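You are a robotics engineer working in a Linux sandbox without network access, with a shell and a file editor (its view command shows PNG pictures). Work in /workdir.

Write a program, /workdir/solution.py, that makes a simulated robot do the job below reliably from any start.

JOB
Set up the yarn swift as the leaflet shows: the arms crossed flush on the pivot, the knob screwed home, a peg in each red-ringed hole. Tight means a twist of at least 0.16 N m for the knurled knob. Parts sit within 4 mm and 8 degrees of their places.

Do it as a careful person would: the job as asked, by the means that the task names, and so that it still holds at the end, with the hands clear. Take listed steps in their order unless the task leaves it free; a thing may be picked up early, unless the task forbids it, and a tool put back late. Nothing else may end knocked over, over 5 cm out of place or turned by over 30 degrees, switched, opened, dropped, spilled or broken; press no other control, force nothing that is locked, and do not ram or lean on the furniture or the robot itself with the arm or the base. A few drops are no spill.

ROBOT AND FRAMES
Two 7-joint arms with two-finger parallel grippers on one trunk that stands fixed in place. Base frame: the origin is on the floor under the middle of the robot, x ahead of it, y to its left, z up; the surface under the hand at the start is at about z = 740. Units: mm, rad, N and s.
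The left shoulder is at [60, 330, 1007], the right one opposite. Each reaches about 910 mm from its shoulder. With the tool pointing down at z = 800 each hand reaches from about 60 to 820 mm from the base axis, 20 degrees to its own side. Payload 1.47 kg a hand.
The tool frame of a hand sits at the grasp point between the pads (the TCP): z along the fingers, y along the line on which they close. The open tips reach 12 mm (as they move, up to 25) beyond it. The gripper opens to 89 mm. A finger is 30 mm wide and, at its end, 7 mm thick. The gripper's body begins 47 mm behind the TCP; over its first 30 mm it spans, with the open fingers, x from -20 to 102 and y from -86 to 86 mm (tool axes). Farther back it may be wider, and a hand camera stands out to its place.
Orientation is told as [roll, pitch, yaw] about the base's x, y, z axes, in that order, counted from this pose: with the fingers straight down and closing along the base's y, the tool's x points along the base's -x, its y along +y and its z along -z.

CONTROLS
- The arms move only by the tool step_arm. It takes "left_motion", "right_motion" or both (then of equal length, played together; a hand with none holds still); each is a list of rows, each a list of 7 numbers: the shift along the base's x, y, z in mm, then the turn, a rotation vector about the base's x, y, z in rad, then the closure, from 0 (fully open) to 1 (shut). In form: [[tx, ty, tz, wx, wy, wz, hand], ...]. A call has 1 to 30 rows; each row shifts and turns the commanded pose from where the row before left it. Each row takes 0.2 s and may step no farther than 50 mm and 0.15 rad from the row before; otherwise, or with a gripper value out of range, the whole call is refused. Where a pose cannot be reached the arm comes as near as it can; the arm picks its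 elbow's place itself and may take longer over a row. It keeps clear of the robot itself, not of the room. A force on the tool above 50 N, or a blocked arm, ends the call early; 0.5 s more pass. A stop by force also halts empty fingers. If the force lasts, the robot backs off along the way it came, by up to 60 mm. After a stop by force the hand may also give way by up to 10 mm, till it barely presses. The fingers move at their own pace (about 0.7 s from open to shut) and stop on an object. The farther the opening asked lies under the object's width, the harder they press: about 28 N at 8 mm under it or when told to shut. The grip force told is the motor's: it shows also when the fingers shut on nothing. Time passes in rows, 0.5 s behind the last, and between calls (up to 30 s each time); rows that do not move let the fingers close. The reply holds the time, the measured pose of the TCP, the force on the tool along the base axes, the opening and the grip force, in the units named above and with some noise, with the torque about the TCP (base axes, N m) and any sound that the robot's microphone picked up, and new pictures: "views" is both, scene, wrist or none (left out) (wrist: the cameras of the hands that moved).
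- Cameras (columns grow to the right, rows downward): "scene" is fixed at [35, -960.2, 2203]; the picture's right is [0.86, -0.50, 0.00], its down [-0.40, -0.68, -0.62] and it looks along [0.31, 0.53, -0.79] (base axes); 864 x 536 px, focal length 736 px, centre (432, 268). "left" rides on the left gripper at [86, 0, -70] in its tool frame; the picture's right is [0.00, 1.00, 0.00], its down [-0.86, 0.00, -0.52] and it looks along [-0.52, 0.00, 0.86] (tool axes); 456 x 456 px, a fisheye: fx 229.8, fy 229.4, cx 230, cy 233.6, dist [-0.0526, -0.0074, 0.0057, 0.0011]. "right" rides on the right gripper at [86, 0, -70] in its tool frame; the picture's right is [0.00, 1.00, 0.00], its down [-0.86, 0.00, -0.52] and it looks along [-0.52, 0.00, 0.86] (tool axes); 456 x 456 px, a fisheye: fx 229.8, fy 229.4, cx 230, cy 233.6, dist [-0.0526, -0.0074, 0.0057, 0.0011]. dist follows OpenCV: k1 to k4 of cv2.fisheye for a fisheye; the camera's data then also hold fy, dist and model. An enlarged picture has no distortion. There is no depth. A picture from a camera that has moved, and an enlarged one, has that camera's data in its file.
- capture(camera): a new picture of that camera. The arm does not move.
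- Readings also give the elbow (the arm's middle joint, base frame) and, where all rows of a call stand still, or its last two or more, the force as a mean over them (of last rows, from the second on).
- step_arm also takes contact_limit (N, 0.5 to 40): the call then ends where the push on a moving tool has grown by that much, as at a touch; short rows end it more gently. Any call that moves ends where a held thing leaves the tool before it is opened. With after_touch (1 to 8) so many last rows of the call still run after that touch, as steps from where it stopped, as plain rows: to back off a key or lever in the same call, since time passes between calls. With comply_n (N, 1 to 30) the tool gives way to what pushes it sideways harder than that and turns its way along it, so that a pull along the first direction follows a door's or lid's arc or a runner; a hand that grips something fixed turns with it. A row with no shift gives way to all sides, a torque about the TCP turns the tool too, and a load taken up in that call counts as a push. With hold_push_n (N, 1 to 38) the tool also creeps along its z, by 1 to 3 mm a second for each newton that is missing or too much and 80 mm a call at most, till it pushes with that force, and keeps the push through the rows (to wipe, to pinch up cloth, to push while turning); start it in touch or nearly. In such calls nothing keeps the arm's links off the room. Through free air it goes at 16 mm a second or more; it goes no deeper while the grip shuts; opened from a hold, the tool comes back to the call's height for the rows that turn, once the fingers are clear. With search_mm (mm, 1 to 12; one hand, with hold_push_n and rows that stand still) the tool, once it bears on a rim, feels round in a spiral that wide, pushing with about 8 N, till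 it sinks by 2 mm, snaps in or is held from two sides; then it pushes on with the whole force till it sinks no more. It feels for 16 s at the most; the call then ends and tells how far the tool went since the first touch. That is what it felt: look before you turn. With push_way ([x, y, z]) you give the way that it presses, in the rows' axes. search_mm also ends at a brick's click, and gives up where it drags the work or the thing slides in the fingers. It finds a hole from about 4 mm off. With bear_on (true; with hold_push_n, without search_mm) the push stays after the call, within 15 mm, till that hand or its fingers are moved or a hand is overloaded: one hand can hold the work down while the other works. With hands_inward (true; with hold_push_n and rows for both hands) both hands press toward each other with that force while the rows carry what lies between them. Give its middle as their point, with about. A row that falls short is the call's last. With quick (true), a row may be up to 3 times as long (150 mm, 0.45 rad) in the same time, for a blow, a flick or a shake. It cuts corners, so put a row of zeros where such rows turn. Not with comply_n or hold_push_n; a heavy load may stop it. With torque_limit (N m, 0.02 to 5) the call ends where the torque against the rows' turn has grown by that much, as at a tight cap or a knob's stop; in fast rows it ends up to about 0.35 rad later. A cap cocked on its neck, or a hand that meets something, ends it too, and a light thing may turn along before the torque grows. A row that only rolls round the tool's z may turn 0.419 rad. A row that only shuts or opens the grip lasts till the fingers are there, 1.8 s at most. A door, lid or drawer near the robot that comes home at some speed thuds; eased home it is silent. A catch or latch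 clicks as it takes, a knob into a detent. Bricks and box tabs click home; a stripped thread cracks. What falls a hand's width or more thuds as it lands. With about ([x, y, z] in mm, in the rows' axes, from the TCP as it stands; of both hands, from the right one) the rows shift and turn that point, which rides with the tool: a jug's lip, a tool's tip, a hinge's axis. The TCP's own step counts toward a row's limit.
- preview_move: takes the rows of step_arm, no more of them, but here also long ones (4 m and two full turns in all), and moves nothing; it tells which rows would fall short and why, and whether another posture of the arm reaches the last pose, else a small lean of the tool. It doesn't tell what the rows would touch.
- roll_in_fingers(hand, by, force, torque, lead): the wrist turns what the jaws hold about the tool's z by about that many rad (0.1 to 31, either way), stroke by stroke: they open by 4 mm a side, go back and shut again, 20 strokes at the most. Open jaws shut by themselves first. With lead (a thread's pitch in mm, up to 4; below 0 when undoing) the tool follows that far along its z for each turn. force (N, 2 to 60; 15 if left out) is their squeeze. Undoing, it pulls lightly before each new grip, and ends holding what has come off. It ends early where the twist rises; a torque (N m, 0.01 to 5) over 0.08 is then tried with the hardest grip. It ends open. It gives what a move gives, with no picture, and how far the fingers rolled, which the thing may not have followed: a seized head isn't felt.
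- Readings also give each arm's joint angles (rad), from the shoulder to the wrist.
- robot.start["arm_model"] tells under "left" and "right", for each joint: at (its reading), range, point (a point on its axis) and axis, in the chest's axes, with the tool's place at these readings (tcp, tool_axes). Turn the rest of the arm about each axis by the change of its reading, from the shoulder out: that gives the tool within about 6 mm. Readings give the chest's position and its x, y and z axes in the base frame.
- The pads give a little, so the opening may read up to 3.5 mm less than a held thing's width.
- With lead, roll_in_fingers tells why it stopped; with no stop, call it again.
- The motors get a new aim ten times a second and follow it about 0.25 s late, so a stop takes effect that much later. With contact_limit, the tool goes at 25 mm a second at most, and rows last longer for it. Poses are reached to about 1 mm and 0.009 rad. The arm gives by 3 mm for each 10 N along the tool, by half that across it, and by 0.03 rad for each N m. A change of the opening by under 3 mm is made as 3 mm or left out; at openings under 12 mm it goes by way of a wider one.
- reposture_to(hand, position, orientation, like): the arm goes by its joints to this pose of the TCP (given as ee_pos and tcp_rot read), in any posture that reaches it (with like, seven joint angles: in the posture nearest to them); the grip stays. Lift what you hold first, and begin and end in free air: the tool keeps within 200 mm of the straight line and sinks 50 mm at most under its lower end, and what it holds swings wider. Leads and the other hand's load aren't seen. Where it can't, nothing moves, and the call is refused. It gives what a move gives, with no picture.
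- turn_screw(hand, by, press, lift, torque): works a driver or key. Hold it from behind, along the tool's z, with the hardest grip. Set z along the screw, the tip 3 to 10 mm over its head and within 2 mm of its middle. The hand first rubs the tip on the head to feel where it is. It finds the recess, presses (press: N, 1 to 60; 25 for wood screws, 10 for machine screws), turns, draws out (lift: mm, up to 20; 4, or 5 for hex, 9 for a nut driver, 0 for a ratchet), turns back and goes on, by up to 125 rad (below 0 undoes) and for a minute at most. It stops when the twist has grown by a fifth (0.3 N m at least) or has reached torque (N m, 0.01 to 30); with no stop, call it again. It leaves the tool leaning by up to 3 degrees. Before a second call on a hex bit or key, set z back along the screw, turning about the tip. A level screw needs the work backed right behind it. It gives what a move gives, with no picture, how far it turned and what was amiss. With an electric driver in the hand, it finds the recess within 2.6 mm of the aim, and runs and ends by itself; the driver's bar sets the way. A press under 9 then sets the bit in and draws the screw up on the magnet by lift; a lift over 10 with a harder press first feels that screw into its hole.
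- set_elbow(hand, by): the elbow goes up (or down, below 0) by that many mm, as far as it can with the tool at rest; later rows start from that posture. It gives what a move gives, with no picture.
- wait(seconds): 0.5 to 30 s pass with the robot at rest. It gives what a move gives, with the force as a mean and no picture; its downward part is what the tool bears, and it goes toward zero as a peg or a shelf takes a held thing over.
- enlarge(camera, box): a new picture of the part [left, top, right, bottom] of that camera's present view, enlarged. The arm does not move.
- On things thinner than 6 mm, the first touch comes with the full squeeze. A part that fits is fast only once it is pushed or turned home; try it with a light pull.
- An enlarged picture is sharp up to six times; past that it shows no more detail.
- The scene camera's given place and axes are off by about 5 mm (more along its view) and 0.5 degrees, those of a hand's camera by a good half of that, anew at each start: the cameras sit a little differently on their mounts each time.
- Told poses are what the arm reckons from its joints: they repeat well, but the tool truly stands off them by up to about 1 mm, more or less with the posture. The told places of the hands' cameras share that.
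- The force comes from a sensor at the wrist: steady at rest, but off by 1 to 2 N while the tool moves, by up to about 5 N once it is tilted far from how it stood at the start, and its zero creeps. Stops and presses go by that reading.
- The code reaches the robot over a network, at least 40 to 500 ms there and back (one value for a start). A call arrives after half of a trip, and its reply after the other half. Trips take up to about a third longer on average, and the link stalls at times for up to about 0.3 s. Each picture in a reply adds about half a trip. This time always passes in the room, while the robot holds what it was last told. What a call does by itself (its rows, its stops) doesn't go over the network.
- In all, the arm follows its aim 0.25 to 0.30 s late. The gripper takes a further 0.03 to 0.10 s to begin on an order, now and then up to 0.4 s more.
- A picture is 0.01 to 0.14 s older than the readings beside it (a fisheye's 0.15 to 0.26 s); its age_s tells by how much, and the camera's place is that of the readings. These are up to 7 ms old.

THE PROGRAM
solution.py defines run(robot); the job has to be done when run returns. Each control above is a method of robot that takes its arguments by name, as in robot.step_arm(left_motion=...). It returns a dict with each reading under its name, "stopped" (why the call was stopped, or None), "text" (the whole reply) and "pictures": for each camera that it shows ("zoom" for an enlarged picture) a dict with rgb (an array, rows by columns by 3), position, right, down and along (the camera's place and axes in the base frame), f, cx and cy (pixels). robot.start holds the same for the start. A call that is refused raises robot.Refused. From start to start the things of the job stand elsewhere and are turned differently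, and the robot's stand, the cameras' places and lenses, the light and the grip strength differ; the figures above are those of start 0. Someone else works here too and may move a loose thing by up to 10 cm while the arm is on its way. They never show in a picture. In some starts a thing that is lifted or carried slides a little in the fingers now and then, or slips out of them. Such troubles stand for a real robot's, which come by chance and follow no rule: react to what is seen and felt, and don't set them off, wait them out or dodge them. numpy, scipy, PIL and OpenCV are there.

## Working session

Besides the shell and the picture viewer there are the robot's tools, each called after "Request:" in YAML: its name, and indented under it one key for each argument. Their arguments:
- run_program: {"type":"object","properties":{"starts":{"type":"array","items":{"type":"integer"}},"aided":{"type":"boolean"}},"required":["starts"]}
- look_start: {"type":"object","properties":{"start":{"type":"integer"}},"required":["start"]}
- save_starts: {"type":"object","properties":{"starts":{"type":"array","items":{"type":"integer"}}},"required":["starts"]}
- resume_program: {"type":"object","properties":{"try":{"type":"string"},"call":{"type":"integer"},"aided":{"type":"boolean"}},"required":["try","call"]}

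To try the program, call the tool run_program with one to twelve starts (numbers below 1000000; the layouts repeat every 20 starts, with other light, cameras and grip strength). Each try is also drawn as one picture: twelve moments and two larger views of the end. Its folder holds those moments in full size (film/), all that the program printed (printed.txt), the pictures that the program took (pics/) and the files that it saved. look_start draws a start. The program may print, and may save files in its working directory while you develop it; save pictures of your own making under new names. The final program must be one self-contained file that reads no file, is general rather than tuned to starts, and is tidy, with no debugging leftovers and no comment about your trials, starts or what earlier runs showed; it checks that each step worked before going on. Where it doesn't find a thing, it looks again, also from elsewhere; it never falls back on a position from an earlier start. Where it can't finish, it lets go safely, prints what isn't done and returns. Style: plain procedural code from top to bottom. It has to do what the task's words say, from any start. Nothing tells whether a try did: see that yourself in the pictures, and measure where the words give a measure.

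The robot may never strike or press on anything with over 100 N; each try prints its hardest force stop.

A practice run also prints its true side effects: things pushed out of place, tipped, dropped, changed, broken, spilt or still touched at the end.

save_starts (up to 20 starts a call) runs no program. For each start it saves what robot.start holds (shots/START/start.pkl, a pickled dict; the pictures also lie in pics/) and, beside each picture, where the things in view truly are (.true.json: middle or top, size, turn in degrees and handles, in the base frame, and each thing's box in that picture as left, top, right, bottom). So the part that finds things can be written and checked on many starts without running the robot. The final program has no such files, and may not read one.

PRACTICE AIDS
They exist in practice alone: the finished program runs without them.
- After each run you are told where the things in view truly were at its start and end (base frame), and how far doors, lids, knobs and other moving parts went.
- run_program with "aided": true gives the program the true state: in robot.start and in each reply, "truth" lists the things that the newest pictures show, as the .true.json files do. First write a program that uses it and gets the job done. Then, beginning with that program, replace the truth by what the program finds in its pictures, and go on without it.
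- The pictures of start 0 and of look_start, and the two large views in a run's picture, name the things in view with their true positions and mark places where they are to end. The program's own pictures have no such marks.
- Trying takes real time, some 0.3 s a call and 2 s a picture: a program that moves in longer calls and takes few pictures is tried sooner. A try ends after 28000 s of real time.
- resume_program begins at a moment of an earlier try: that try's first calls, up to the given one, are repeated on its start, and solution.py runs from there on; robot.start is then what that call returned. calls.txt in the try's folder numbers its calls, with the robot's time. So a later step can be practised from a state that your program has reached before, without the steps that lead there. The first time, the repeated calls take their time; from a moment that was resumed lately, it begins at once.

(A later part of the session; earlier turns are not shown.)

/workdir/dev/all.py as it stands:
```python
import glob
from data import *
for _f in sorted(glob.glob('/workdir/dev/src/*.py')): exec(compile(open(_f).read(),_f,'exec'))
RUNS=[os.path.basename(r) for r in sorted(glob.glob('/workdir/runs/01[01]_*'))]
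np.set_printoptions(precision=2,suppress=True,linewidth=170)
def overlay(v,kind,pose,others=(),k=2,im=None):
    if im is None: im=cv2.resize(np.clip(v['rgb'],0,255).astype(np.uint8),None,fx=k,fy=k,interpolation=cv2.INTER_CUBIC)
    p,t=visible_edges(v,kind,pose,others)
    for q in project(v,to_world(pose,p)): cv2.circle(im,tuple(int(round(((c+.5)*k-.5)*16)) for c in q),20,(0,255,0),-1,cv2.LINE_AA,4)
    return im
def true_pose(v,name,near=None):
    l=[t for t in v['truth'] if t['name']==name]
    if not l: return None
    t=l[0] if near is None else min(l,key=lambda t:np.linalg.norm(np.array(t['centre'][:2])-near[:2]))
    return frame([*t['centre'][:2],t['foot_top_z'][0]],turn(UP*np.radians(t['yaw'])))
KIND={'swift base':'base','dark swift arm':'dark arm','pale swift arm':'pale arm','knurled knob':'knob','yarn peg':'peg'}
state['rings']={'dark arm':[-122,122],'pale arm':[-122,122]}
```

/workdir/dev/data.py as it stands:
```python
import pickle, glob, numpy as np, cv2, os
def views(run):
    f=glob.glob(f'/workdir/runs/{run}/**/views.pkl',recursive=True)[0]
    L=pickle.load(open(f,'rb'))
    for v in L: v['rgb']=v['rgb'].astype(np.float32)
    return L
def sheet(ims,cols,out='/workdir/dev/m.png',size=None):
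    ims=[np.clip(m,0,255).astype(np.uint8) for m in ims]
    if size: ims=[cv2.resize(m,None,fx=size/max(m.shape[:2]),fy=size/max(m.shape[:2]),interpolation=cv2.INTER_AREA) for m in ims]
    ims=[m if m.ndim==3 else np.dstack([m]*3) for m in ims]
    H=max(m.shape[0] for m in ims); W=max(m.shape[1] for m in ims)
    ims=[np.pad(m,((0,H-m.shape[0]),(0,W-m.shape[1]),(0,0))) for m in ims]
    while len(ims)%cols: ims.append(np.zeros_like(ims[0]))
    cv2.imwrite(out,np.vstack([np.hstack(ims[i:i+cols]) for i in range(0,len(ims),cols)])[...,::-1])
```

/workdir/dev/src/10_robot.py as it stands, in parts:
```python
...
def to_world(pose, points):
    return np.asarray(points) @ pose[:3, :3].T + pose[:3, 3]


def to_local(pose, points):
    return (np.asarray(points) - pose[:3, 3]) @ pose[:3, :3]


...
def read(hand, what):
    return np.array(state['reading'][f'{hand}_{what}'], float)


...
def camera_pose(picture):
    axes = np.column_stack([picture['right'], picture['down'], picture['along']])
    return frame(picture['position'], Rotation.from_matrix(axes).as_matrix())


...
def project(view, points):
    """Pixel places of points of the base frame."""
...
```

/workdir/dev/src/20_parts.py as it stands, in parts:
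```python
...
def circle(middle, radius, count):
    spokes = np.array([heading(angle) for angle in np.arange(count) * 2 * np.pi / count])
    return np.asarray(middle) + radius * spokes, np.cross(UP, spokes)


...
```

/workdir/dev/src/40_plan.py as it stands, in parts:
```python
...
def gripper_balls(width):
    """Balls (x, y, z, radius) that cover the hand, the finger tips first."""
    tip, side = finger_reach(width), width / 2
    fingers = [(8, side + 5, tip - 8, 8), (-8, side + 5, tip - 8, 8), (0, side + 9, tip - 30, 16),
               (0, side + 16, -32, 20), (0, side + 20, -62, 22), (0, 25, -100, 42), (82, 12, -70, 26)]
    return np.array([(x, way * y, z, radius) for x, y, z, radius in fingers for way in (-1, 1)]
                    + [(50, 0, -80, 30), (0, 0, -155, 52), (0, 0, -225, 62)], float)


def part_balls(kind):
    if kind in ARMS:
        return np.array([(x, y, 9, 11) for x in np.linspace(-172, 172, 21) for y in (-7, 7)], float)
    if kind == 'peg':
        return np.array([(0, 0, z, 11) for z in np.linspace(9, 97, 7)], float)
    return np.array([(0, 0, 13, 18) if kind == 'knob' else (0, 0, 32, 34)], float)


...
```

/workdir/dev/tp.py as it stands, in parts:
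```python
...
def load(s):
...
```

```bash
cd /workdir/dev; cat build.sh spy.py drops.py sum.sh lg.sh show.py; cat mock.py; ls ../runs | tail -30
```

```text
#!/bin/bash
# build.sh [dev [extra python]]
cd /workdir/dev; cat src/*.py > ../solution.py; [ "$1" = dev ] && { cat spy.py; echo "$2"; } >> ../solution.py; python -m py_compile ../solution.py && wc -l ../solution.py


# ---- development only
import pickle, traceback
_LOG = {'fits': [], 'finds': [], 'lines': []}
def _say(*a, show=False):
    line = f"{state['reading'].get('clock', 0):.0f}s " + ' '.join(str(np.round(x, 2).tolist()) if isinstance(x, (np.ndarray, float, np.floating)) else str(x) for x in a)
    _LOG['lines'].append(line)
    if show: print(line)
def _slim(v):
    v = {k: x for k, x in v.items() if k != 'colours'}; v['rgb'] = v['rgb'].astype(np.uint8); v['held'] = v['held'] and dict(v['held']); return v
def _wrap(name, after):
    f = globals()[name]
    def g(*a, **k):
        try:
            r = f(*a, **k)
        except Trouble as t:
            if not getattr(t, 'said', 0): _say('TROUBLE in', name, t, state['busy'] and tool_pose(state['busy'])[:3, 3]); t.said = 1
            raise
        after(r, *a, **k); return r
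    globals()[name] = g
def _fit(r, view, kind, guess, spread, pivot=(0, 0, 0), others=()):
    _LOG['fits'].append(dict(view=_slim(view), kind=kind, guess=guess, spread=spread, pivot=pivot, others=others, pose=r[0], share=r[1], rings=dict(state['rings']), truth=_TR[-1]))
    _say(' fit', len(_LOG['fits']) - 1, kind, 'held' if view['held'] and view['held']['kind'] == kind else '', r[1], 'd', to_local(guess, to_world(r[0], pivot)) - pivot, np.degrees(turn_vector(guess[:3, :3].T @ r[0][:3, :3])), 'at', r[0][:3, 3])
_wrap('fit', _fit)
_wrap('capture', lambda r, h: _LOG['finds'].append(dict(_slim(r), truth=_TR[-1], clock=state['reading'].get('clock'))))
_wrap('find', lambda r, v, k, *a, **kw: _say(' find', k, int(r[0][1][2, 3] - TABLE), 'views to', len(_LOG['finds']), [(round(s, 2), int(p[0, 3]), int(p[1, 3])) for s, p in r[:2]]))
_wrap('calibrate_on', lambda r, h, k, p: _say('calibrate', h, k, h in state['calibrated'], state['camera error'][h][:3, 3]))
_wrap('roomiest_cross', lambda r: _say('cross', np.degrees(bearing(r[:3, 0]))))
_wrap('spin_cross', lambda r, a: _say('spun', a, 'now', np.degrees(bearing(state['swift'][:3, 0])), show=True))
_wrap('relay', lambda r, k, s: _say('relayed', k, r, show=r))
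_wrap('examine', lambda r, p: _say('examined', p['kind'], not p['fallen'], p['pose'][:3, 3], 'up', p['pose'][2, :3]))
_wrap('survey', lambda r, v: _say('survey', len(v), state['swift'][:2, 3], [(p['kind'], p['fallen'], *np.round(p['pose'][:3, 3]).astype(int).tolist()) for p in state['loose']]))
_wrap('knob_twist', lambda r, h, m: _say(' twist', r))
_wrap('pick_up', lambda r, p, h, g, l: _say('pick', r, p['kind'], h, 'lean', l, 'w', read(h, 'width'), 'F', read(h, 'gripper_force'), 'twist', wrist_twist(h)))
_wrap('steer', lambda r, h, g, point=(0, 0, 0), **k: _say(' steer', to_world(tool_pose(h), point) - to_world(g, point)))
_wrap('lower_in', lambda r, h, put, *a: _say(' lower', r, 'at', tool_pose(h)[:3, 3] - put[:3, 3], 'F', read(h, 'wrist_force')))
_wrap('wiggle_in', lambda r, h, put: _say(' wiggle', r, 'at', tool_pose(h)[:3, 3] - put[:3, 3], 'F', read(h, 'wrist_force')))
_wrap('play', lambda r, h, p, **k: r and _say(' stop', h, r[:70], tool_pose(h)[:3, 3]))
_wrap('sits_right', lambda r, h, k, s, **kw: _say('sits', k, r))
for _n in ('go', 'travel', 'sight_seat', 'set_in', 'mount', 'screw_home', 'recover', 'ring_seats', 'get_ready'): _wrap(_n, lambda r, *a, **k: None)
_TR = [None]
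_run = run
_DONE, _STOP, _BEFORE = [], None, None
class _Proxy:
    def __init__(s, r): s._r = r; s.start = r.start
    def __getattr__(s, n): return getattr(s._r, n)
class _Enough(Exception): pass
_connect, _mount, _screw, _ready = connect, mount, screw_home, get_ready
def connect(robot):
    _connect(robot); state['mounted'] += [(k, SEATS[k]) for k in _DONE if k in SEATS]; state['disturbed'] = robot.start['clock'] > 1
def get_ready():
    _ready()
    if _BEFORE: _BEFORE()
def mount(kind, seat):
    if kind not in _DONE: _mount(kind, seat)
    if kind == _STOP: raise _Enough()
def screw_home():
    if 'tight' not in _DONE: _screw()
_wrap('hand_over', lambda r, g: _say('handed over', g, show=True))
_wrap('meeting', lambda r, *a: _say('meeting', r[0][:3, 3], r[1][:3, 3]))
_wrap('grip', lambda r, h, k, w: k != 'knob' and _say(' grip', h, read(h, 'width'), read(h, 'wrist_force'), read(h, 'joint angles')))
def run(robot):
    robot = _Proxy(robot)
    if 'left' not in robot.start['pictures'] or 'right' not in robot.start['pictures']:
        robot.start = dict(robot.start, pictures={h: robot.capture(camera=h)['pictures'][h] for h in HANDS}, arm_model={h: {'point': [0, [60, y, 0]]} for h, y in zip(HANDS, (330, -330))})
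        robot.start.setdefault('chest position', [0, 0, 1007]); robot.start.setdefault('chest axes', np.eye(3))
    for n in ('capture', 'enlarge'):
        def w(f=getattr(robot, n), **k):
            r = f(**k); _TR.append(r.get('truth')); return r
        setattr(robot, n, w)
    try:
        _run(robot)
    except _Enough:
        pass
    except Exception:
        _say(traceback.format_exc()[-300:], show=True); _say(traceback.format_exc()[-1500:])
    pickle.dump(_LOG, open('log.pkl', 'wb')); open('log.txt', 'w').write('\n'.join(_LOG['lines']) + '\n')
# drops.py start:kind:nth:when ... -> python snippet for build.sh that lets go of a part on purpose (dev tests only)
import sys,pickle
D={}
for a in sys.argv[1:]:
    s,k,n,w=a.split(':'); D[tuple(pickle.load(open(f'/workdir/shots/{s}/start.pkl','rb'))['left_ee_pos'])]=({'d':'dark arm','p':'pale arm','k':'knob','g':'peg'}[k],int(n),w)
print(f'_DROPS={D}')
print('''
_travel, _N = travel, [0]
def travel(hand, goal):
    held = state['held'].get(hand); spec = _DROPS.get(tuple(state['robot'].start['left_ee_pos']))
    if held and spec and held['kind'] == spec[0] and not held.get('seen'):
        held['seen'] = 1; _N[0] += 1
        if _N[0] == spec[1]:
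            state['aim'][hand] = tool_pose(hand)
            if spec[2] == 'look': _travel(hand, goal)
            elif spec[2] == 'side':
                a = state['aim'][hand]; ax = a[:3, 0] if spec[0] in ARMS else a[:3, 1]
                c = [frame(a[:3, 3] + UP * 20, turn(ax * w * 1.15) @ a[:3, :3]) for w in (1, -1)]
                go(hand, max(c, key=lambda p: min(reach_margin(hand, p), 30) + room([p], gripper_balls(50), solids_of(things_about()) + [(False, frame(UP * (TABLE - 50)), np.array([3000, 3000, 50]))])))
            else:
                way = plan_route(hand, goal); go(hand, way[0], poses_between(hand, way[0], way[-2], 10, wrist_twist(hand))[int(spec[2]) - 1])
            set_fingers(hand, 60); _say('DROPPED', spec, tool_pose(hand)[:3, 3]); set_fingers(hand, 0); check_hold(hand)
    _travel(hand, goal)
''')
#!/bin/bash
# sum.sh RUNPREFIX : one line per run: picks (+ in, x miss, w/W wiggle miss/in), troubles, calibration, least fit shares
for r in /workdir/runs/$1*; do echo -n "${r##*start}: "; awk '
$2=="pick"{ printf "|%s%s%s ", substr($4,1,2), ($4=="dark"||$4=="pale")?toupper(substr($6,1,1)):toupper(substr($5,1,1)), ($3=="True")?"":"?" }
$2=="lower"{ printf "%s", ($3=="True")?"+":"x" } $2=="wiggle"{ printf "%s", ($3=="True")?"W":"w" }
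$2=="TROUBLE"{ printf " T(%s@%s)", $4, $1 } $2=="calibrate"&&($4!="base"||$5!="True"){ printf " c(%s %s %s)", substr($3,1,1), $4, ($5=="True"||$6=="True")?"ok":"no" }
$2=="twist"{ t=$3 } $2=="relayed"||$2=="spun"||$2=="handed"{ printf " %s", $2 } END{ print " tw", t }' $r/log.txt; done
#!/bin/bash
# lg.sh RUN [from [to]] : log without finds/steers, only the best fit of each moment
python - "$@" <<'P'
import sys,glob,re
L=open(glob.glob(f'/workdir/runs/{sys.argv[1]}*')[0]+'/log.txt').read().split('\n'); a=int((sys.argv+[0])[2]); b=int((sys.argv+[9999,9999])[3]) if len(sys.argv)>3 else 9999
best=None
for l in L:
    m=re.match(r'(\d+)s +(\w+)',l)
    if not m or not a<=int(m[1])<=b: continue
    if m[2]=='fit':
        s=float(re.search(r'([\d.]+) d \[',l)[1])
        if best and best[0]!=m[1]: print(best[2]); best=None
        if not best or s>best[1]: best=(m[1],s,l)
        continue
    if best: print(best[2]); best=None
    if m[2] not in('find','steer','twist'): print(re.sub(r'stopped in row \d+ \(\w+ hand\): ','',l)[:175])
P
from all import *
import sys,pickle
run=glob.glob(f'/workdir/runs/{sys.argv[1]}*')[0]; G=pickle.load(open(run+'/log.pkl','rb')); ims=[]
for a in sys.argv[3:]:
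    if a[0]=='w': ims.append(cv2.resize(G['finds'][int(a[1:])]['rgb'],None,fx=2,fy=2)); continue
    f=G['fits'][int(a)]; v=dict(f['view']); v['rgb']=v['rgb'].astype(np.float32); state['rings']=f['rings']
    ims.append(overlay(v,f['kind'],f['pose'],f['others']))
sheet(ims,min(len(ims),int(sys.argv[2])),size=min(800,1600//int(sys.argv[2])))
# logic test: kinematic mock robot, find/fit answered from the truth. usage: mock.py MODE first last [-v]
import sys,pickle,json,time,io,contextlib,traceback
import all as A
from all import *
G=A.__dict__
class Refused(Exception): pass
class Mock:
    Refused=Refused
    def __init__(s,seed,mode):
        s.rng=np.random.default_rng(seed); L=seed%20; s.start=pickle.load(open(f'/workdir/shots/{L}/start.pkl','rb')); s.mode=mode
        T={}
        for f in glob.glob(f'/workdir/shots/{L}/pics/*.true.json'):
            J=json.load(open(f)); J=J if isinstance(J,list) else J['things']
            for t in J: T[(t['name'],tuple(t['centre']))]=t
        P=lambda t:frame([*t['centre'][:2],t['foot_top_z'][0]],turn(UP*np.radians(t['yaw'])))
        s.parts=[dict(kind=KIND[k[0]],pose=P(t),on=False) for k,t in T.items() if k[0] in KIND]
        s.base=[p for p in s.parts if p['kind']=='base'][0]; s.base['on']=True
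        s.leaf=[frame([*t['centre'][:2],TABLE],turn(UP*np.radians(t['yaw']+90)))@frame([-96.5,0,0]) for k,t in T.items() if k[0]=='leaflet']
        H=[p['pose'][:3,3] for p in s.parts if p['kind']=='peg']; s.holes=[frame(h,turn(UP*bearing(H[0]-H[-1]))) for h in H]
        connect(s); s.pose={h:tool_pose(h) for h in HANDS}; s.w={h:88.9 for h in HANDS}; s.held={}; s.screw=0; s.tq=0; s.clock=0; s.notes=[]; s.j7={h:wrist_twist(h) for h in HANDS}
        s.grips=0; s.event=int(s.rng.integers(1,3 if '-a' in sys.argv else 8)); s.since=0; s.delay=s.rng.integers(1,9); s.done=False
    def note(s,t):
        if any(f.name=='spin_cross' for f in traceback.extract_stack()) and t[:3]=='HIT' and 'arm' in t: return
        if t[:3] in('HIT','RAM','REF','REL','rea'): t+=' in '+'/'.join([f.name for f in traceback.extract_stack() if 'src/' in f.filename and f.name not in('run','persist','play','move','go')][-3:])
        if t not in s.notes: s.notes.append(t)
    def reply(s,stop=None):
        r={'stopped':stop,'text':'','clock':s.clock}
        for h in HANDS:
            r.update({h+'_ee_pos':s.pose[h][:3,3].tolist(),h+'_tcp_rot':Rotation.from_matrix(s.pose[h][:3,:3]@TOOL_DOWN).as_euler('xyz').tolist(),h+'_width':s.w[h],h+'_wrist_force':[0,0,0],h+'_torque':[0,0,s.tq],h+'_gripper_force':0,
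              h+'_joint angles':[0]*6+[s.j7[h]*(1 if h=='left' else -1)]})
        return r
    def pic(s,h): return dict(s.start['pictures'][h])
    def capture(s,camera): return {'pictures':{camera:s.pic(camera)}}
    def enlarge(s,camera,box):
        assert 0<=box[0]<box[2]<=456 and 0<=box[1]<box[3]<=456,box
        return {'pictures':{'zoom':s.pic(camera)}}
    def set_elbow(s,**k): return s.reply()
    def support(s,p):
        k,q=p['kind'],p['pose']; d=apart(q,s.base['pose'])
        if k in ARMS and d<2: return 790
        if k=='knob' and d<2 and q[2,2]>.99: return 816
        if k=='peg' and q[2,2]>.99:
            if any(apart(q,h)<2 for h in s.holes): return 747
            if any(o['on'] and o['kind'] in ARMS and min(np.linalg.norm(to_world(o['pose'],[x,0,0])[:2]-q[:2,3]) for x in (-122,122))<2 for o in s.parts): return 795
        return 740
    def free(s,p,pose,gap=3):
        sol=solids_of([(o['kind'],o['pose']) for o in s.parts if o is not p]+[('leaflet',l) for l in s.leaf]+[('holder',h) for h in s.holes])
        return room([pose],part_balls(p['kind']),sol)>gap
    def fall(s,p):
        k=p['kind']; at=to_world(p['pose'],GRIP_POINT[k] if k not in ARMS else (0,0,0))
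        for n in range(500):
            ax=turn(UP*(s.rng.uniform(0,7) if k not in ARMS else bearing(p['pose'][:3,0])+s.rng.normal()*.3))
            if k=='peg': ax=ax@LYING_PEG[:3,:3]
            if k in ARMS: ax=ax@turn([s.rng.integers(4)*np.pi/2,0,0])
            if k=='knob': ax=ax@turn([0,s.rng.choice([0,np.pi/2,np.pi]),0])
            q=frame(at+np.r_[s.rng.normal(size=2)*(30+n),0]-ax@(GRIP_POINT[k] if k not in ARMS else (0,0,0)),ax); q=shifted(q,UP*(TABLE-lowest(k,q)))
            if s.free(p,q): break
        p['pose']=q; s.note(f'fell {k} {to_world(q,GRIP_POINT[k])[:2].round()} up {q[2,2]:.0f}')
    def shove(s):
        for n in range(200):
            d=heading(s.rng.uniform(0,7))*s.rng.uniform(60,100); p=s.parts[s.rng.integers(len(s.parts))] if s.rng.random()<.5 else s.base
            if any(p is o for o,_ in s.held.values()): continue
            group=[o for o in s.parts if o['on']] if p['on'] else [o for o in s.parts if o['kind']=='peg' and not o['on'] and not any(o is x for x,_ in s.held.values())] if p['kind']=='peg' else [p]
            rest=[o for o in s.parts if not any(o is g for g in group) and not any(o is x for x,_ in s.held.values())]
            sol=solids_of([(o['kind'],o['pose']) for o in rest]+[('leaflet',l) for l in s.leaf]+[('holder',h) for h in s.holes if p['on'] or p['kind']!='peg'])
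            if any(room([shifted(g['pose'],d)],part_balls(g['kind']) if g['kind']!='base' else np.array([[0,0,5,82.]]),sol)<2 for g in group): continue
            if min(np.linalg.norm((p['pose'][:3,3]+d-state['shoulder'][h])[:2]) for h in HANDS)>720: continue
            for g in group: g['pose']=shifted(g['pose'],d)
            if p['kind']=='peg' and not p['on']: s.holes=[shifted(h,d) for h in s.holes]
            return s.note(f"shoved {'swift' if p['on'] else p['kind']} to {p['pose'][:2,3].round()}")
    def step_arm(s,left_motion=None,right_motion=None,contact_limit=None,torque_limit=None,hold_push_n=None,push_way=None):
        h='left' if left_motion else 'right'; rows=np.array(left_motion or right_motion); assert 0<len(rows)<=30; s.clock+=.8+.2*len(rows)
        for row in rows:
            old=s.pose[h]; roll=not row[:3].any() and np.linalg.norm(np.cross(row[3:6],old[:3,2]))<1e-3
            if np.linalg.norm(row[:3])>50 or np.linalg.norm(row[3:6])>(.419 if roll else .15): s.note('REFUSED'); raise Refused(str(row))
            new=frame(old[:3,3]+row[:3],turn(row[3:6])@old[:3,:3]); w=88.9*(1-row[6])
            if reach_margin(h,new)<-15 and s.clock>20: s.note(f'reach {h} {reach_margin(h,new)//20*20:.0f}')
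            if h in s.held and w>s.gw:
                p=s.held.pop(h)[0]; sup=s.support(p); s.tq=0
                if p['on']: pass
                elif any(p is o for o,_ in s.held.values()): s.note('passed')
                elif abs(lowest(p['kind'],p['pose'])-sup)>3: s.fall(p); s.note('RELEASED IN AIR')
                else:
                    p['on']=sup>760
                    if p['kind'] in ARMS and .3<abs(p['pose'][2,1])<.9: p['pose']=rolled(p['pose'],-np.arctan2(p['pose'][2,1],p['pose'][2,2])/(np.pi/2)); s.note('laid over')
            if h not in s.held and w<5<s.w[h]:
                for p in s.parts:
                    if p['kind']!='base' and (dr:=[d for q in (p['pose'],spun(p['pose'],np.pi)) for d in ((0,27,47,70) if p['kind']=='peg' else (0,50)) if (abs(to_local(old,to_world(q,grip_point(p['kind'],d)))-[0,0,12])<[12,6,13+6*(p['kind'] in ARMS)]).all()]):
                        s.gw=16 if dr[0] and p['kind']=='peg' else 18 if p['kind'] in ARMS and abs(old[:3,1]@p['pose'][:3,2])>.7 else GRIP_WIDTH[p['kind']]
                        s.held[h]=(p,np.linalg.inv(old)@p['pose'])
                        if not (p['kind']=='knob' and p['on']): p['on']=False; s.grips+=1; s.since=0
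            s.w[h]=s.gw if h in s.held else w
            s.pose[h]=new; s.j7[h]+=wrap(swing_and_twist(h,new)[1]-s.j7[h])
            if h in s.held:
                p,hold=s.held[h]
                if p['on']:
                    s.screw-=row[5]; p['pose'][2,3]=max(808.5,816-s.screw*.2); s.tq=max(0,s.screw-38)*.6
                    if torque_limit and s.tq>torque_limit: return s.reply('torque')
                    continue
                p['pose']=new@hold; under=s.support(p)-lowest(p['kind'],p['pose'])
                if under>0 and row[2]<0:
                    s.pose[h]=shifted(new,UP*under); p['pose']=s.pose[h]@hold
                    if not contact_limit: s.note('RAM')
                    return s.reply('force')
                s.since+=np.linalg.norm(row[:3])>5
            elif contact_limit and abs(row[5])>.005:
                for p in s.parts:
                    if p['on'] and p['kind']!='base': p['pose']=circled(p['pose'],s.base['pose'][:3,3],row[5]*.8)
                s.note('spin'); continue
            if s.grips==s.event and s.since>=s.delay+4 and not s.done and h in s.held:
                s.done=True
                if s.mode=='drop': s.fall(s.held.pop(h)[0]); s.w[h]=0; return s.reply('the held thing left the tool')
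                if s.mode=='shove': s.shove(); s.calm=s.clock+12
            if s.clock>getattr(s,'calm',0):
                things=[(o['kind'],o['pose']) for o in s.parts if not any(o is x for x,_ in s.held.values())]+[('leaflet',l) for l in s.leaf]
                for k,q in things:
                    sol=solids_of([(k,q)])
                    if np.linalg.norm(q[:3,3]-new[:3,3])>520: continue
                    if room([new],gripper_balls(s.w[h]),sol)<-4: s.note(f'HIT {k} with hand')
                    if h in s.held and not(k in('base',)+ARMS and s.support(s.held[h][0])>760) and room([s.held[h][0]['pose']],part_balls(s.held[h][0]['kind']),sol)<-5: s.note(f"HIT {k} with {s.held[h][0]['kind']}"); '-d' in sys.argv and print(k,room([s.held[h][0]['pose']],part_balls(s.held[h][0]['kind']),sol),s.held[h][0]['pose'][:3,3].round(),np.degrees(bearing(s.held[h][0]['pose'][:3,0])).round(),q[:3,3].round(),file=sys.stderr)
        return s.reply()
def mfind(views,look,middle,reach,count=1,floor=0.0,things=()):
    out=[]; kind=look.replace('lying ','')
    if kind=='cross': return [(.9,at_height([p['pose'] for p in M.parts if p['kind']=='dark arm'][0],TABLE))]
    if kind=='leaflet': out=[(.9,l) for l in M.leaf]
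    for p in M.parts:
        q=p['pose']
        if p['kind']!=kind or abs(lowest(kind,q)-TABLE-floor)>9 or any(p is o for o,_ in M.held.values()) or any(k==kind and apart(t,q)<15 for k,t in things): continue
        if kind=='peg' and (q[2,2]<.5)!=(look!='peg'): continue
        c=to_world(q,GRIP_POINT[kind]) if kind in('knob','peg') else to_world(q,UP*9)
        ang=bearing(-q[:3,2]) if look=='lying peg' else bearing(q[:3,0])%np.pi if kind in ARMS else 0
        if (abs(c[:2]-np.array(middle)[:2])<=np.array(reach)+1).all(): out.append((.95,frame([*(c[:2]+M.rng.normal(size=2)),TABLE+floor],turn(UP*ang))))
    return (out+[(.1,frame([*middle[:2],TABLE+floor]))]*count)[:count]
def mfit(view,kind,guess,spread,pivot=(0,0,0),others=()):
    for p in M.parts:
        q=p['pose']
        if p['kind']!=kind: continue
        q=max([q,spun(q,np.pi)],key=lambda a:a[:3,0]@guess[:3,0]) if kind in ARMS else frame(q[:3,3],turn(swing_between(guess[:3,2],q[:3,2]))@guess[:3,:3])
        if np.linalg.norm(to_world(q,pivot)-to_world(guess,pivot))<14 and q[:3,2]@guess[:3,2]>.9 and q[:3,0]@guess[:3,0]>.9 and in_picture(view,project(view,to_world(q,pivot)),20): return q,.9
    return guess,.1
def mtop(views,grid,h,*a):
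    o=np.zeros((*grid.shape[:2],len(COLOURS))); o[1]=1; return o
G.update(find=mfind,fit=mfit,top_view=mtop)
if __name__=='__main__':
  for seed in range(int(sys.argv[2]),int(sys.argv[3])):
    M=Mock(seed,sys.argv[1]); t0=time.time(); buf=io.StringIO()
    with contextlib.redirect_stdout(buf):
        try: G['run'](M)
        except Exception: print(traceback.format_exc()[-700:])
    L=buf.getvalue().strip().split('\n'); ok=all(p['on'] for p in M.parts) and M.screw>38.3
    odd=not ok or any(n[:3] in('HIT','RAM','REF','REL','rea') for n in M.notes) or len(L)>2
    if odd or '-v' in sys.argv: print(seed,'OK' if ok else 'FAIL',f'{M.clock:.0f}s/{time.time()-t0:.0f}s',M.notes,*(dict.fromkeys(L[:-1]) if ok else dict.fromkeys(L)),flush=True)
    else: print('.',end='',flush=True)
023_start25
024_start25
025_start30
026_start30
027_start41
027_start43
027_start44
027_start46
027_start49
027_start51
027_start52
027_start53
027_start55
027_start57
027_start58
027_start59
033_start1004
033_start1005
033_start1013
033_start1016
033_start1017
033_start1035
033_start1054
033_start1057
033_start1058
033_start1063
033_start1065
033_start1085
034_start1054
035_start1034
```

```bash
cd /workdir; tail -30 solution.py; ls runs/035_start1034 runs/035_start1034/film | head -40
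```

```text
    chest = frame(start['chest position'], np.array(start['chest axes']).T)
    state.clear()
    state.update({
        'robot': robot, 'reading': start, 'busy': None,            # the last reply; the hand that is not parked
        'aim': {}, 'width': {}, 'held': {}, 'shoulder': {},        # for each hand
        'mount': {}, 'lens': {}, 'calibrated': set(), 'camera error': dict.fromkeys(HANDS, np.eye(4)),
        'swift': frame(-UP * TABLE), 'mounted': [('base', np.eye(4))], 'rings': {}, 'tight': False,
        'loose': [], 'scenery': [], 'field': ([140, -650], [980, 850]), 'disturbed': False, 'false leads': []})
    for hand in HANDS:
        picture = start['pictures'][hand]
        state['aim'][hand], state['width'][hand] = tool_pose(hand), FULL_OPEN
        state['shoulder'][hand] = to_world(chest, start['arm_model'][hand]['point'][1])
        state['mount'][hand] = np.linalg.inv(tool_pose(hand)) @ camera_pose(picture)
        state['lens'][hand] = make_view(picture, hand)
import pickle
def run(robot):
    connect(robot); h='right'; out=[]
    S=robot.start['pictures']['scene']; C=camera_pose(S); sv=dict(S,pose=C,fy=None,dist=None)
    state['width'][h]=52
    for hand in HANDS:
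        aside = park_pose(hand); move(hand, at_height(state['aim'][hand], aside[2, 3]), circled(aside, aside[:3, 3], np.clip(wrist_twist(hand), -2, 2)), aside)
    P=np.array([480,-200,1080.]); d=unit(P-C[:3,3])
    side=unit(np.cross(d,UP)); z=unit(np.cross(d,side)); z=z if z[2]<0 else -z
    for x in (side,-side,d,-d):
        T=frame(P,np.column_stack([x,np.cross(z,x),z]))
        if reach_margin(h,T)<0: print('skip',reach_margin(h,T)); continue
        move(h,T); T=tool_pose(h); px=project(sv,to_world(T,[0,0,-90])); r=S['f']*150/np.linalg.norm(P-C[:3,3])
        pic=robot.enlarge(camera='scene',box=[int(v) for v in (*(px-r),*(px+r))])['pictures']['zoom']
        out.append((pic,T))
    pickle.dump(out,open('g.pkl','wb'))
runs/035_start1034:
calls.txt
film
film.png
pics
printed.txt
solution.py

runs/035_start1034/film:
00_0s.png
01_0s.png
02_7s.png
03_7s.png
04_7s.png
05_7s.png
06_16s.png
07_16s.png
08_16s.png
09_16s.png
10_21s.png
11_21s.png
```

```bash
cd /workdir; sed -i 's/P=np.array(\[480,-200,1080.\])/P=np.array([400,-300,1010.])/' solution.py; python - <<'E'
import pickle,numpy as np
S=pickle.load(open('/workdir/shots/0/start.pkl','rb'))['pictures']['scene']
d=np.array([400,-300,1100.])-S['position']; print(S['f']*d@S['right']/(d@S['along'])+S['cx'],S['f']*d@S['down']/(d@S['along'])+S['cy'])
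E
```

```text
422.15458294668116 316.9167240427002
```

Request:
run_program:
  starts: [0]

```text
start 0: the program ran to its end; ended at 36 s after 12 calls; force stops 0; side effects: none; picture: runs/036_start0/film.png
truly, at the start (base frame, mm): swift base middle [557.0, -120.0, 781.0], turned 3.0 degrees; dark swift arm middle [579.0, 132.0, 749.0], turned -173.0 degrees; pale swift arm middle [622.0, 231.0, 749.0], turned 1.0 degrees; yarn peg middle [430.0, -342.0, 800.0], turned -88.0 degrees; yarn peg middle [481.0, -341.0, 800.0], turned -88.0 degrees; yarn peg middle [533.0, -339.0, 800.0], turned -88.0 degrees; yarn peg middle [585.0, -337.0, 800.0], turned -88.0 degrees; knurled knob middle [695.0, -364.0, 751.0], turned 166.0 degrees; peg holder middle [507.0, -340.0, 750.0], turned -88.0 degrees; knob nut middle [408.0, 338.0, 752.0], turned -90.0 degrees
truly, at the end (base frame, mm): swift base middle [557.0, -120.0, 781.0], turned 3.0 degrees; dark swift arm middle [579.0, 132.0, 749.0], turned -173.0 degrees; pale swift arm middle [622.0, 231.0, 749.0], turned 1.0 degrees; yarn peg middle [430.0, -342.0, 800.0], turned -88.0 degrees; yarn peg middle [481.0, -341.0, 800.0], turned -88.0 degrees; yarn peg middle [533.0, -339.0, 800.0], turned -88.0 degrees; yarn peg middle [585.0, -337.0, 800.0], turned -88.0 degrees; knurled knob middle [695.0, -364.0, 751.0], turned 166.0 degrees; peg holder middle [507.0, -340.0, 750.0], turned -88.0 degrees; felt carrot middle [413.0, 719.0, 798.0], turned -90.0 degrees; felt carrot middle [413.0, 775.0, 798.0], turned -90.0 degrees; basket handle middle [413.0, 560.0, 757.0], turned -90.0 degrees; carrot holder middle [413.0, 775.0, 750.0], turned -90.0 degrees; knob nut middle [408.0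, 400.0, 752.0], turned -90.0 degrees; yellow picket middle [512.0, 774.0, 791.0], turned -90.0 degrees; basket base middle [563.0, 585.0, 816.0], turned -90.0 degrees
```

```bash
cd /workdir/dev; cat > gp.py <<'E'
from all import *
import pickle
out=pickle.load(open('/workdir/runs/036_start0/g.pkl','rb')); ims=[]
print(len(out))
for pic,T in out:
    v=dict(pic,pose=camera_pose(pic),fy=None,dist=None); im=np.array(pic['rgb']).copy(); k=800/im.shape[0]; im=cv2.resize(im,None,fx=k,fy=k)
    print(to_local(T,v['pose'][:3,3]).round())
    for b in gripper_balls(52):
        c=to_world(T,b[:3]); p=project(v,c)*k; r=v['f']*b[3]/np.linalg.norm(c-v['pose'][:3,3])*k
        cv2.circle(im,p.round().astype(int).tolist(),int(r),(0,255,0),1)
    p=project(v,to_world(T,[-59,0,-83]))*k; cv2.circle(im,p.round().astype(int).tolist(),4,(255,0,0),-1)
    ims.append(im)
cv2.imwrite('m.png',np.hstack(ims[:2])[...,::-1]); cv2.imwrite('m1.png',np.hstack(ims[2:] or ims)[...,::-1])
E
python gp.py
```

```text
4
[  -4. 1412.    6.]
[    2. -1411.    -7.]
[-1411.    -8.    -4.]
[1411.    2.    3.]
```

View /workdir/dev/m.png

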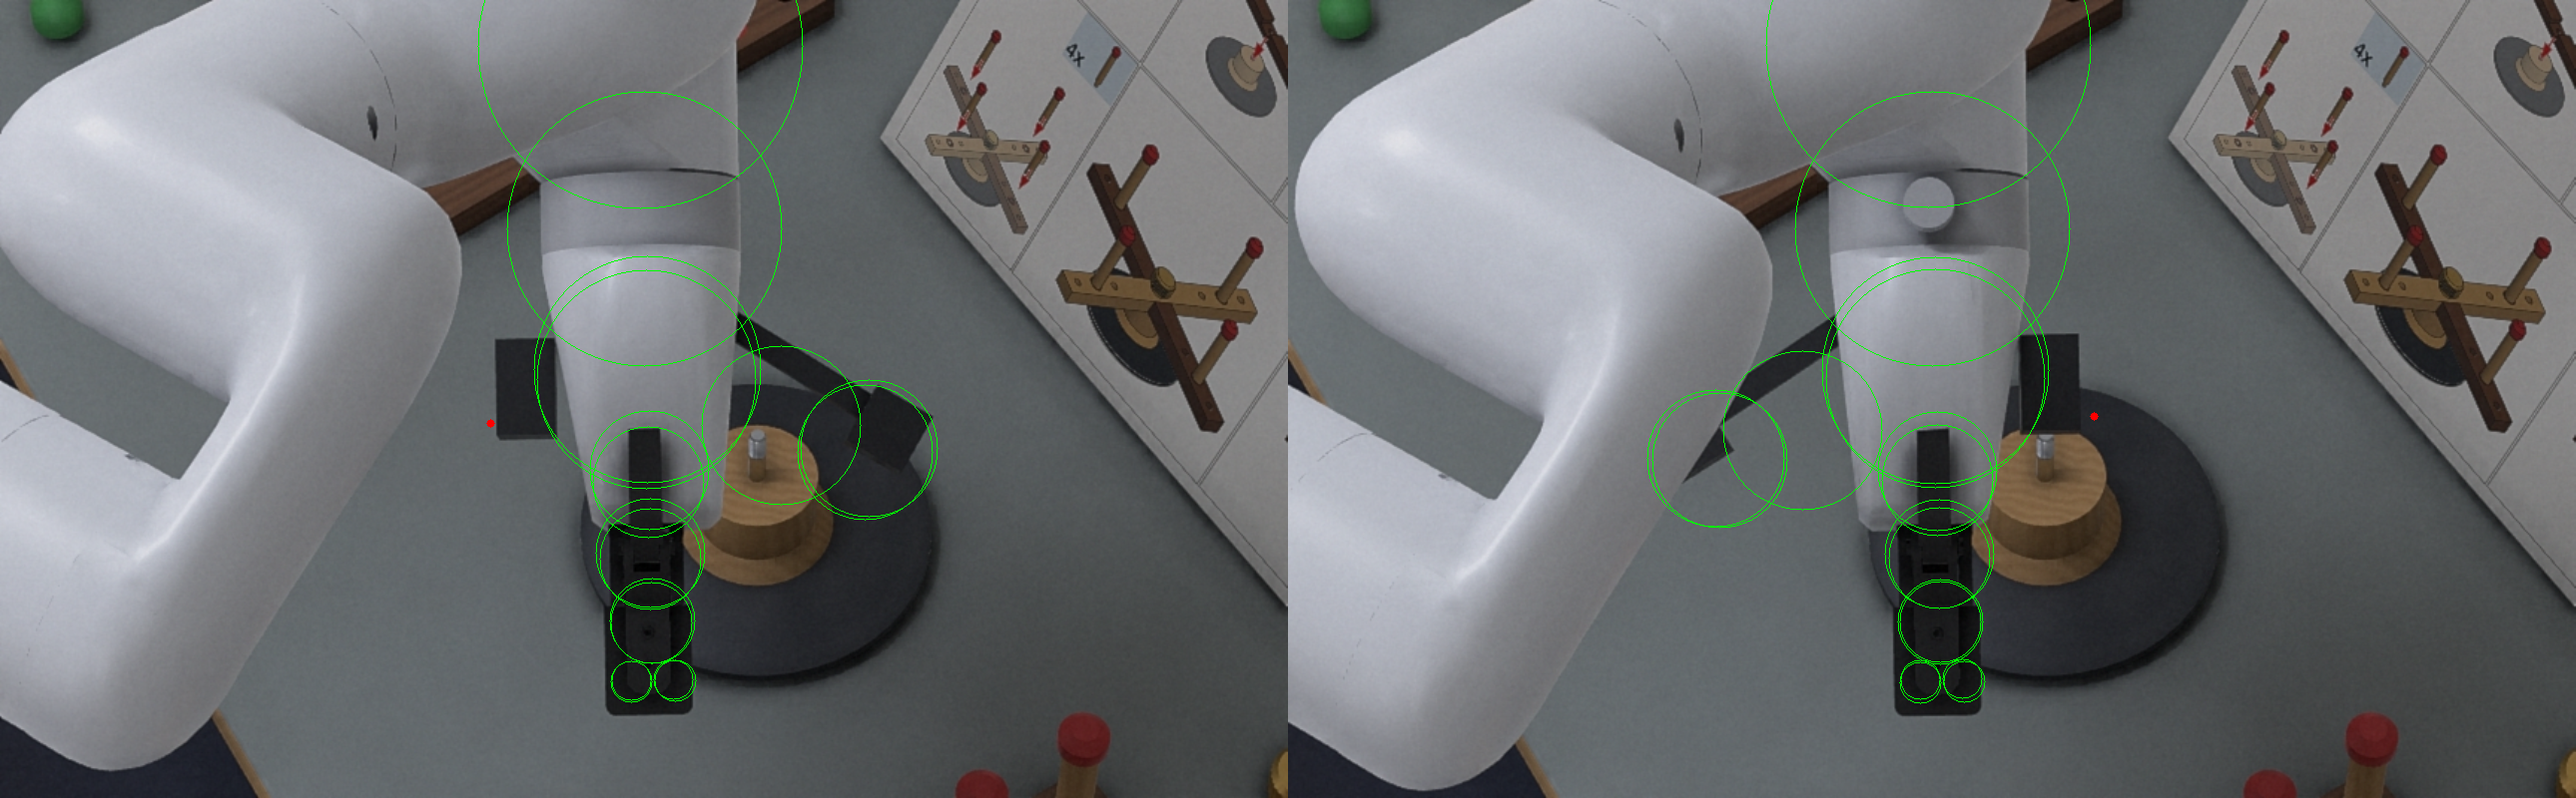

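View /workdir/dev/m1.png

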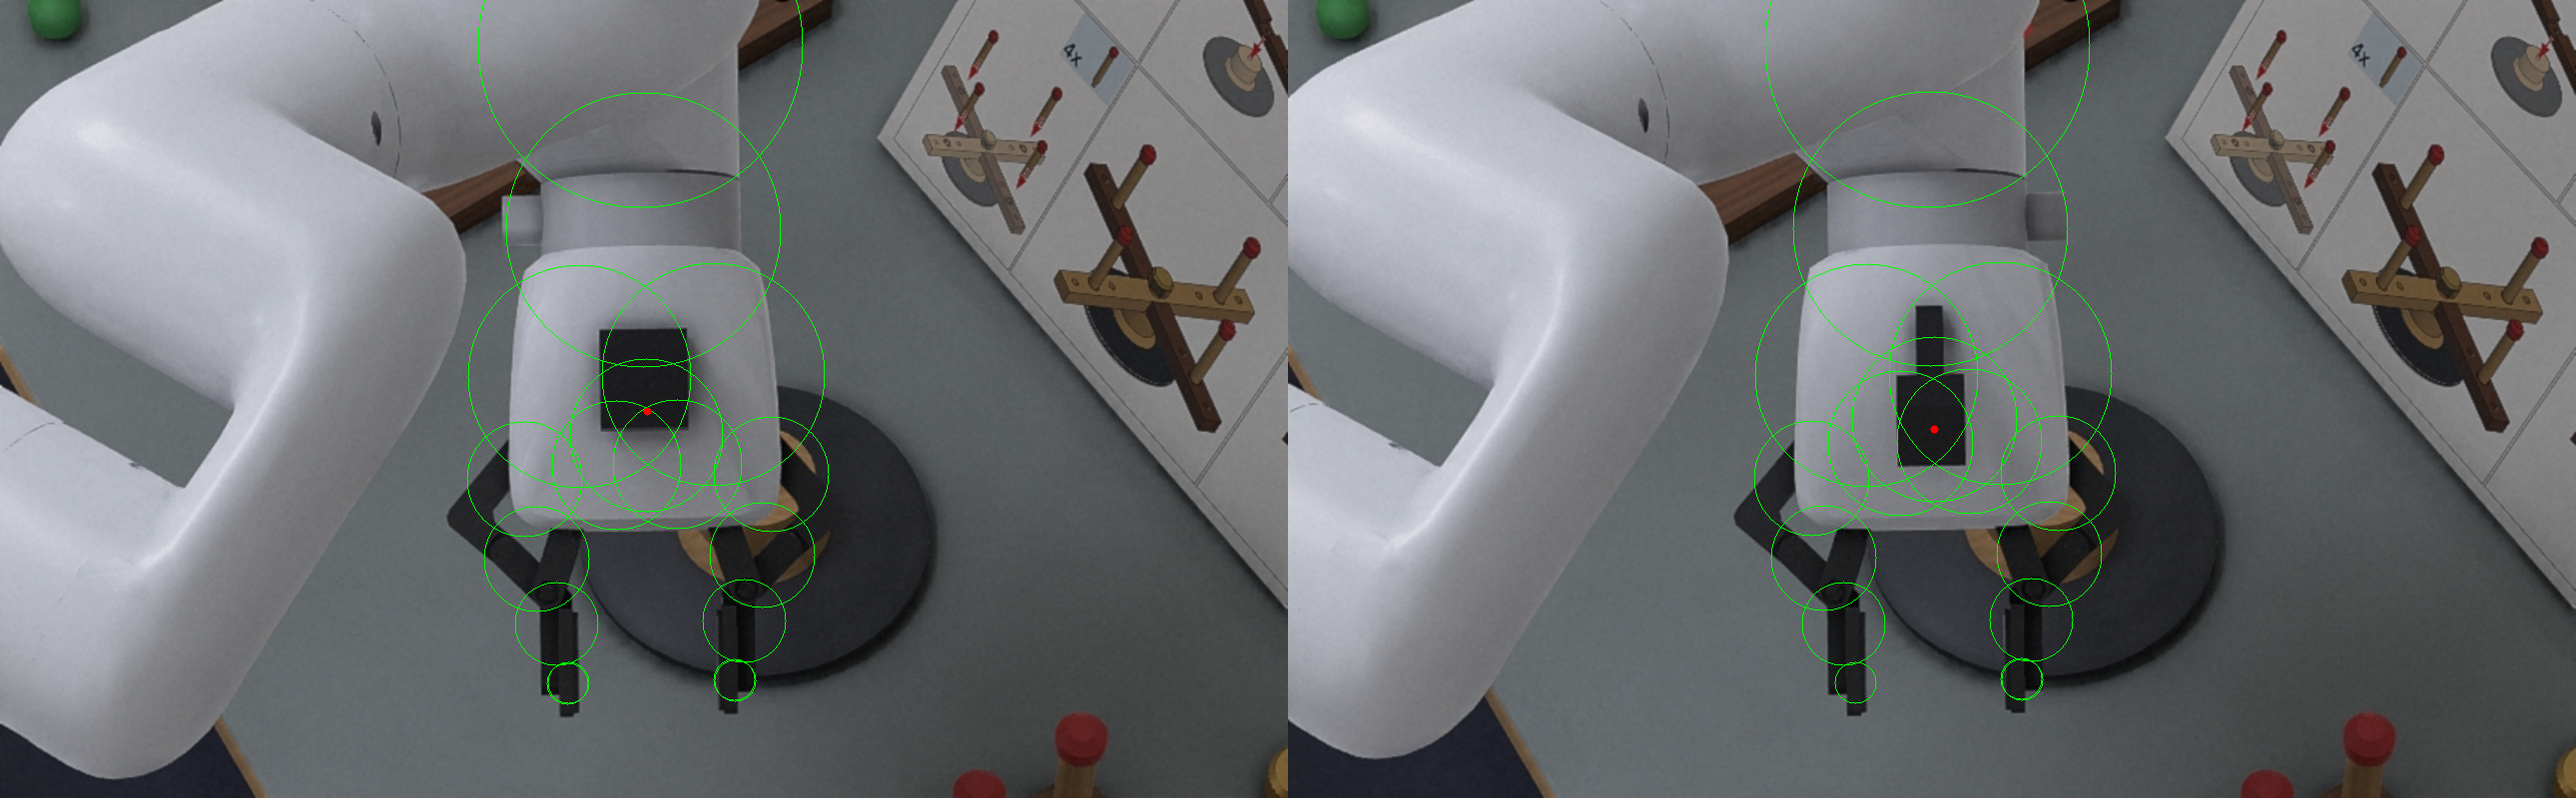

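```bash
cd /workdir/dev; python - <<'E'
import re
p='src/40_plan.py'; s=open(p).read()
old=s[s.index("    fingers = [(8, side + 5"):s.index("def part_balls")]
new='''    pairs = [(8, side + 5, tip - 8, 8), (-8, side + 5, tip - 8, 8), (0, side + 9, tip - 30, 16), (0, side + 16, -32, 20),
             (0, side / 2 + 53, -55, 14), (10, 30, -66, 23), (-10, 30, -66, 23), (0, 22, -110, 41)]
    singles = [(10, 0, -66, 23), (-10, 0, -66, 23), (-42, 0, -99, 27), (88, 0, -82, 29), (56, 0, -108, 22),
               (0, 0, -160, 54), (0, 0, -225, 62)]
    return np.array([(x, way * y, z, radius) for x, y, z, radius in pairs for way in (-1, 1)] + singles, float)


'''
open(p,'w').write(s.replace(old,new))
E
./lg.sh 033_start1004 150 420 | cut -c1-200 | head -60; cat ../runs/033_start1004/printed.txt
```

```text
150s  fit 13 pale arm  0.83 d [0.33, 0.32, 0.23] [-0.02, 0.04, 0.14] at [474.96, -150.84, 790.23]
150s sits pale arm True
161s  fit 15 knob  0.7 d [0.04, 0.02, 0.04] [0.08, -0.13, 0.0] at [562.83, -322.22, 740.49]
170s pick True knob right lean (0, 0) w 33.4 F 27.6 twist 0.25
173s DROPPED ('knob', 1, '7') [487.3, -207.7, 857.9]
175s TROUBLE in sight_seat the knob slipped out of the fingers [487.3, -207.7, 857.9]
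210s survey 13 [482.0, -149.0] [('peg', False, 473, -362, 747), ('peg', False, 422, -365, 747), ('peg', False, 371, -365, 747), ('peg', False, 317, -365, 747), ('knob', True, 
221s  fit 16 knob  0.83 d [-0.69, -1.32, 13.59] [0.11, -0.21, -0.0] at [487.37, -207.29, 753.59]
221s examined knob True [487.4, -207.27, 753.66] up [0.0, 0.0, 1.0]
221s relayed knob False
221s TROUBLE in mount no hand can bring the knob to its place [445.4, -219.1, 847.7]
259s survey 13 [476.0, -152.0] [('peg', False, 473, -365, 747), ('peg', False, 422, -365, 747), ('peg', False, 368, -362, 747), ('peg', False, 317, -362, 747), ('knob', True, 
270s  fit 32 knob  0.87 d [-4.09, -4.27, 13.86] [0.91, -0.56, 0.0] at [487.06, -207.03, 753.86]
270s examined knob True [487.06, -207.03, 753.86] up [0.01, 0.02, 1.0]
270s relayed knob False
270s TROUBLE in mount no hand can bring the knob to its place [448.1, -216.6, 848.3]
308s survey 13 [476.0, -152.0] [('peg', False, 473, -362, 747), ('peg', False, 422, -365, 747), ('peg', False, 368, -362, 747), ('peg', False, 317, -362, 747), ('knob', True, 
318s  fit 61 knob  0.88 d [7.19, 1.76, 14.91] [6.17, 5.88, 0.0] at [487.31, -208.01, 753.6]
318s examined knob True [487.31, -208.01, 753.6] up [0.01, 0.0, 1.0]
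318s relayed knob False
318s TROUBLE in mount no hand can bring the knob to its place [448.4, -216.5, 847.8]
356s survey 13 [476.0, -152.0] [('peg', False, 473, -365, 747), ('peg', False, 422, -365, 747), ('peg', False, 371, -365, 747), ('peg', False, 317, -362, 747), ('knob', True, 
368s  fit 77 knob  0.89 d [7.28, 1.09, 15.35] [8.49, 5.26, -0.0] at [486.94, -207.81, 753.3]
368s examined knob True [486.94, -207.81, 753.3] up [0.0, 0.0, 1.0]
368s relayed knob False
368s TROUBLE in mount no hand can bring the knob to its place [448.7, -216.7, 848.3]
406s survey 13 [476.0, -152.0] [('peg', False, 473, -362, 747), ('peg', False, 422, -365, 747), ('peg', False, 368, -362, 747), ('peg', False, 317, -362, 747), ('knob', True, 
417s  fit 93 knob  0.89 d [6.09, 2.7, 12.21] [2.14, 7.36, 0.0] at [487.1, -207.4, 753.53]
417s examined knob True [487.1, -207.4, 753.53] up [0.01, 0.01, 1.0]
417s relayed knob False
417s TROUBLE in mount no hand can bring the knob to its place [448.6, -216.2, 848.3]
Trouble: the knob slipped out of the fingers.
Trouble: no hand can bring the knob to its place.
Trouble: no hand can bring the knob to its place.
Trouble: no hand can bring the knob to its place.
Trouble: no hand can bring the knob to its place.
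Trouble: no hand can bring the knob to its place.
Giving up: still in trouble after 6 attempts.
Not done: 4 peg not in place, 1 knob not in place, the knob not tightened.
```

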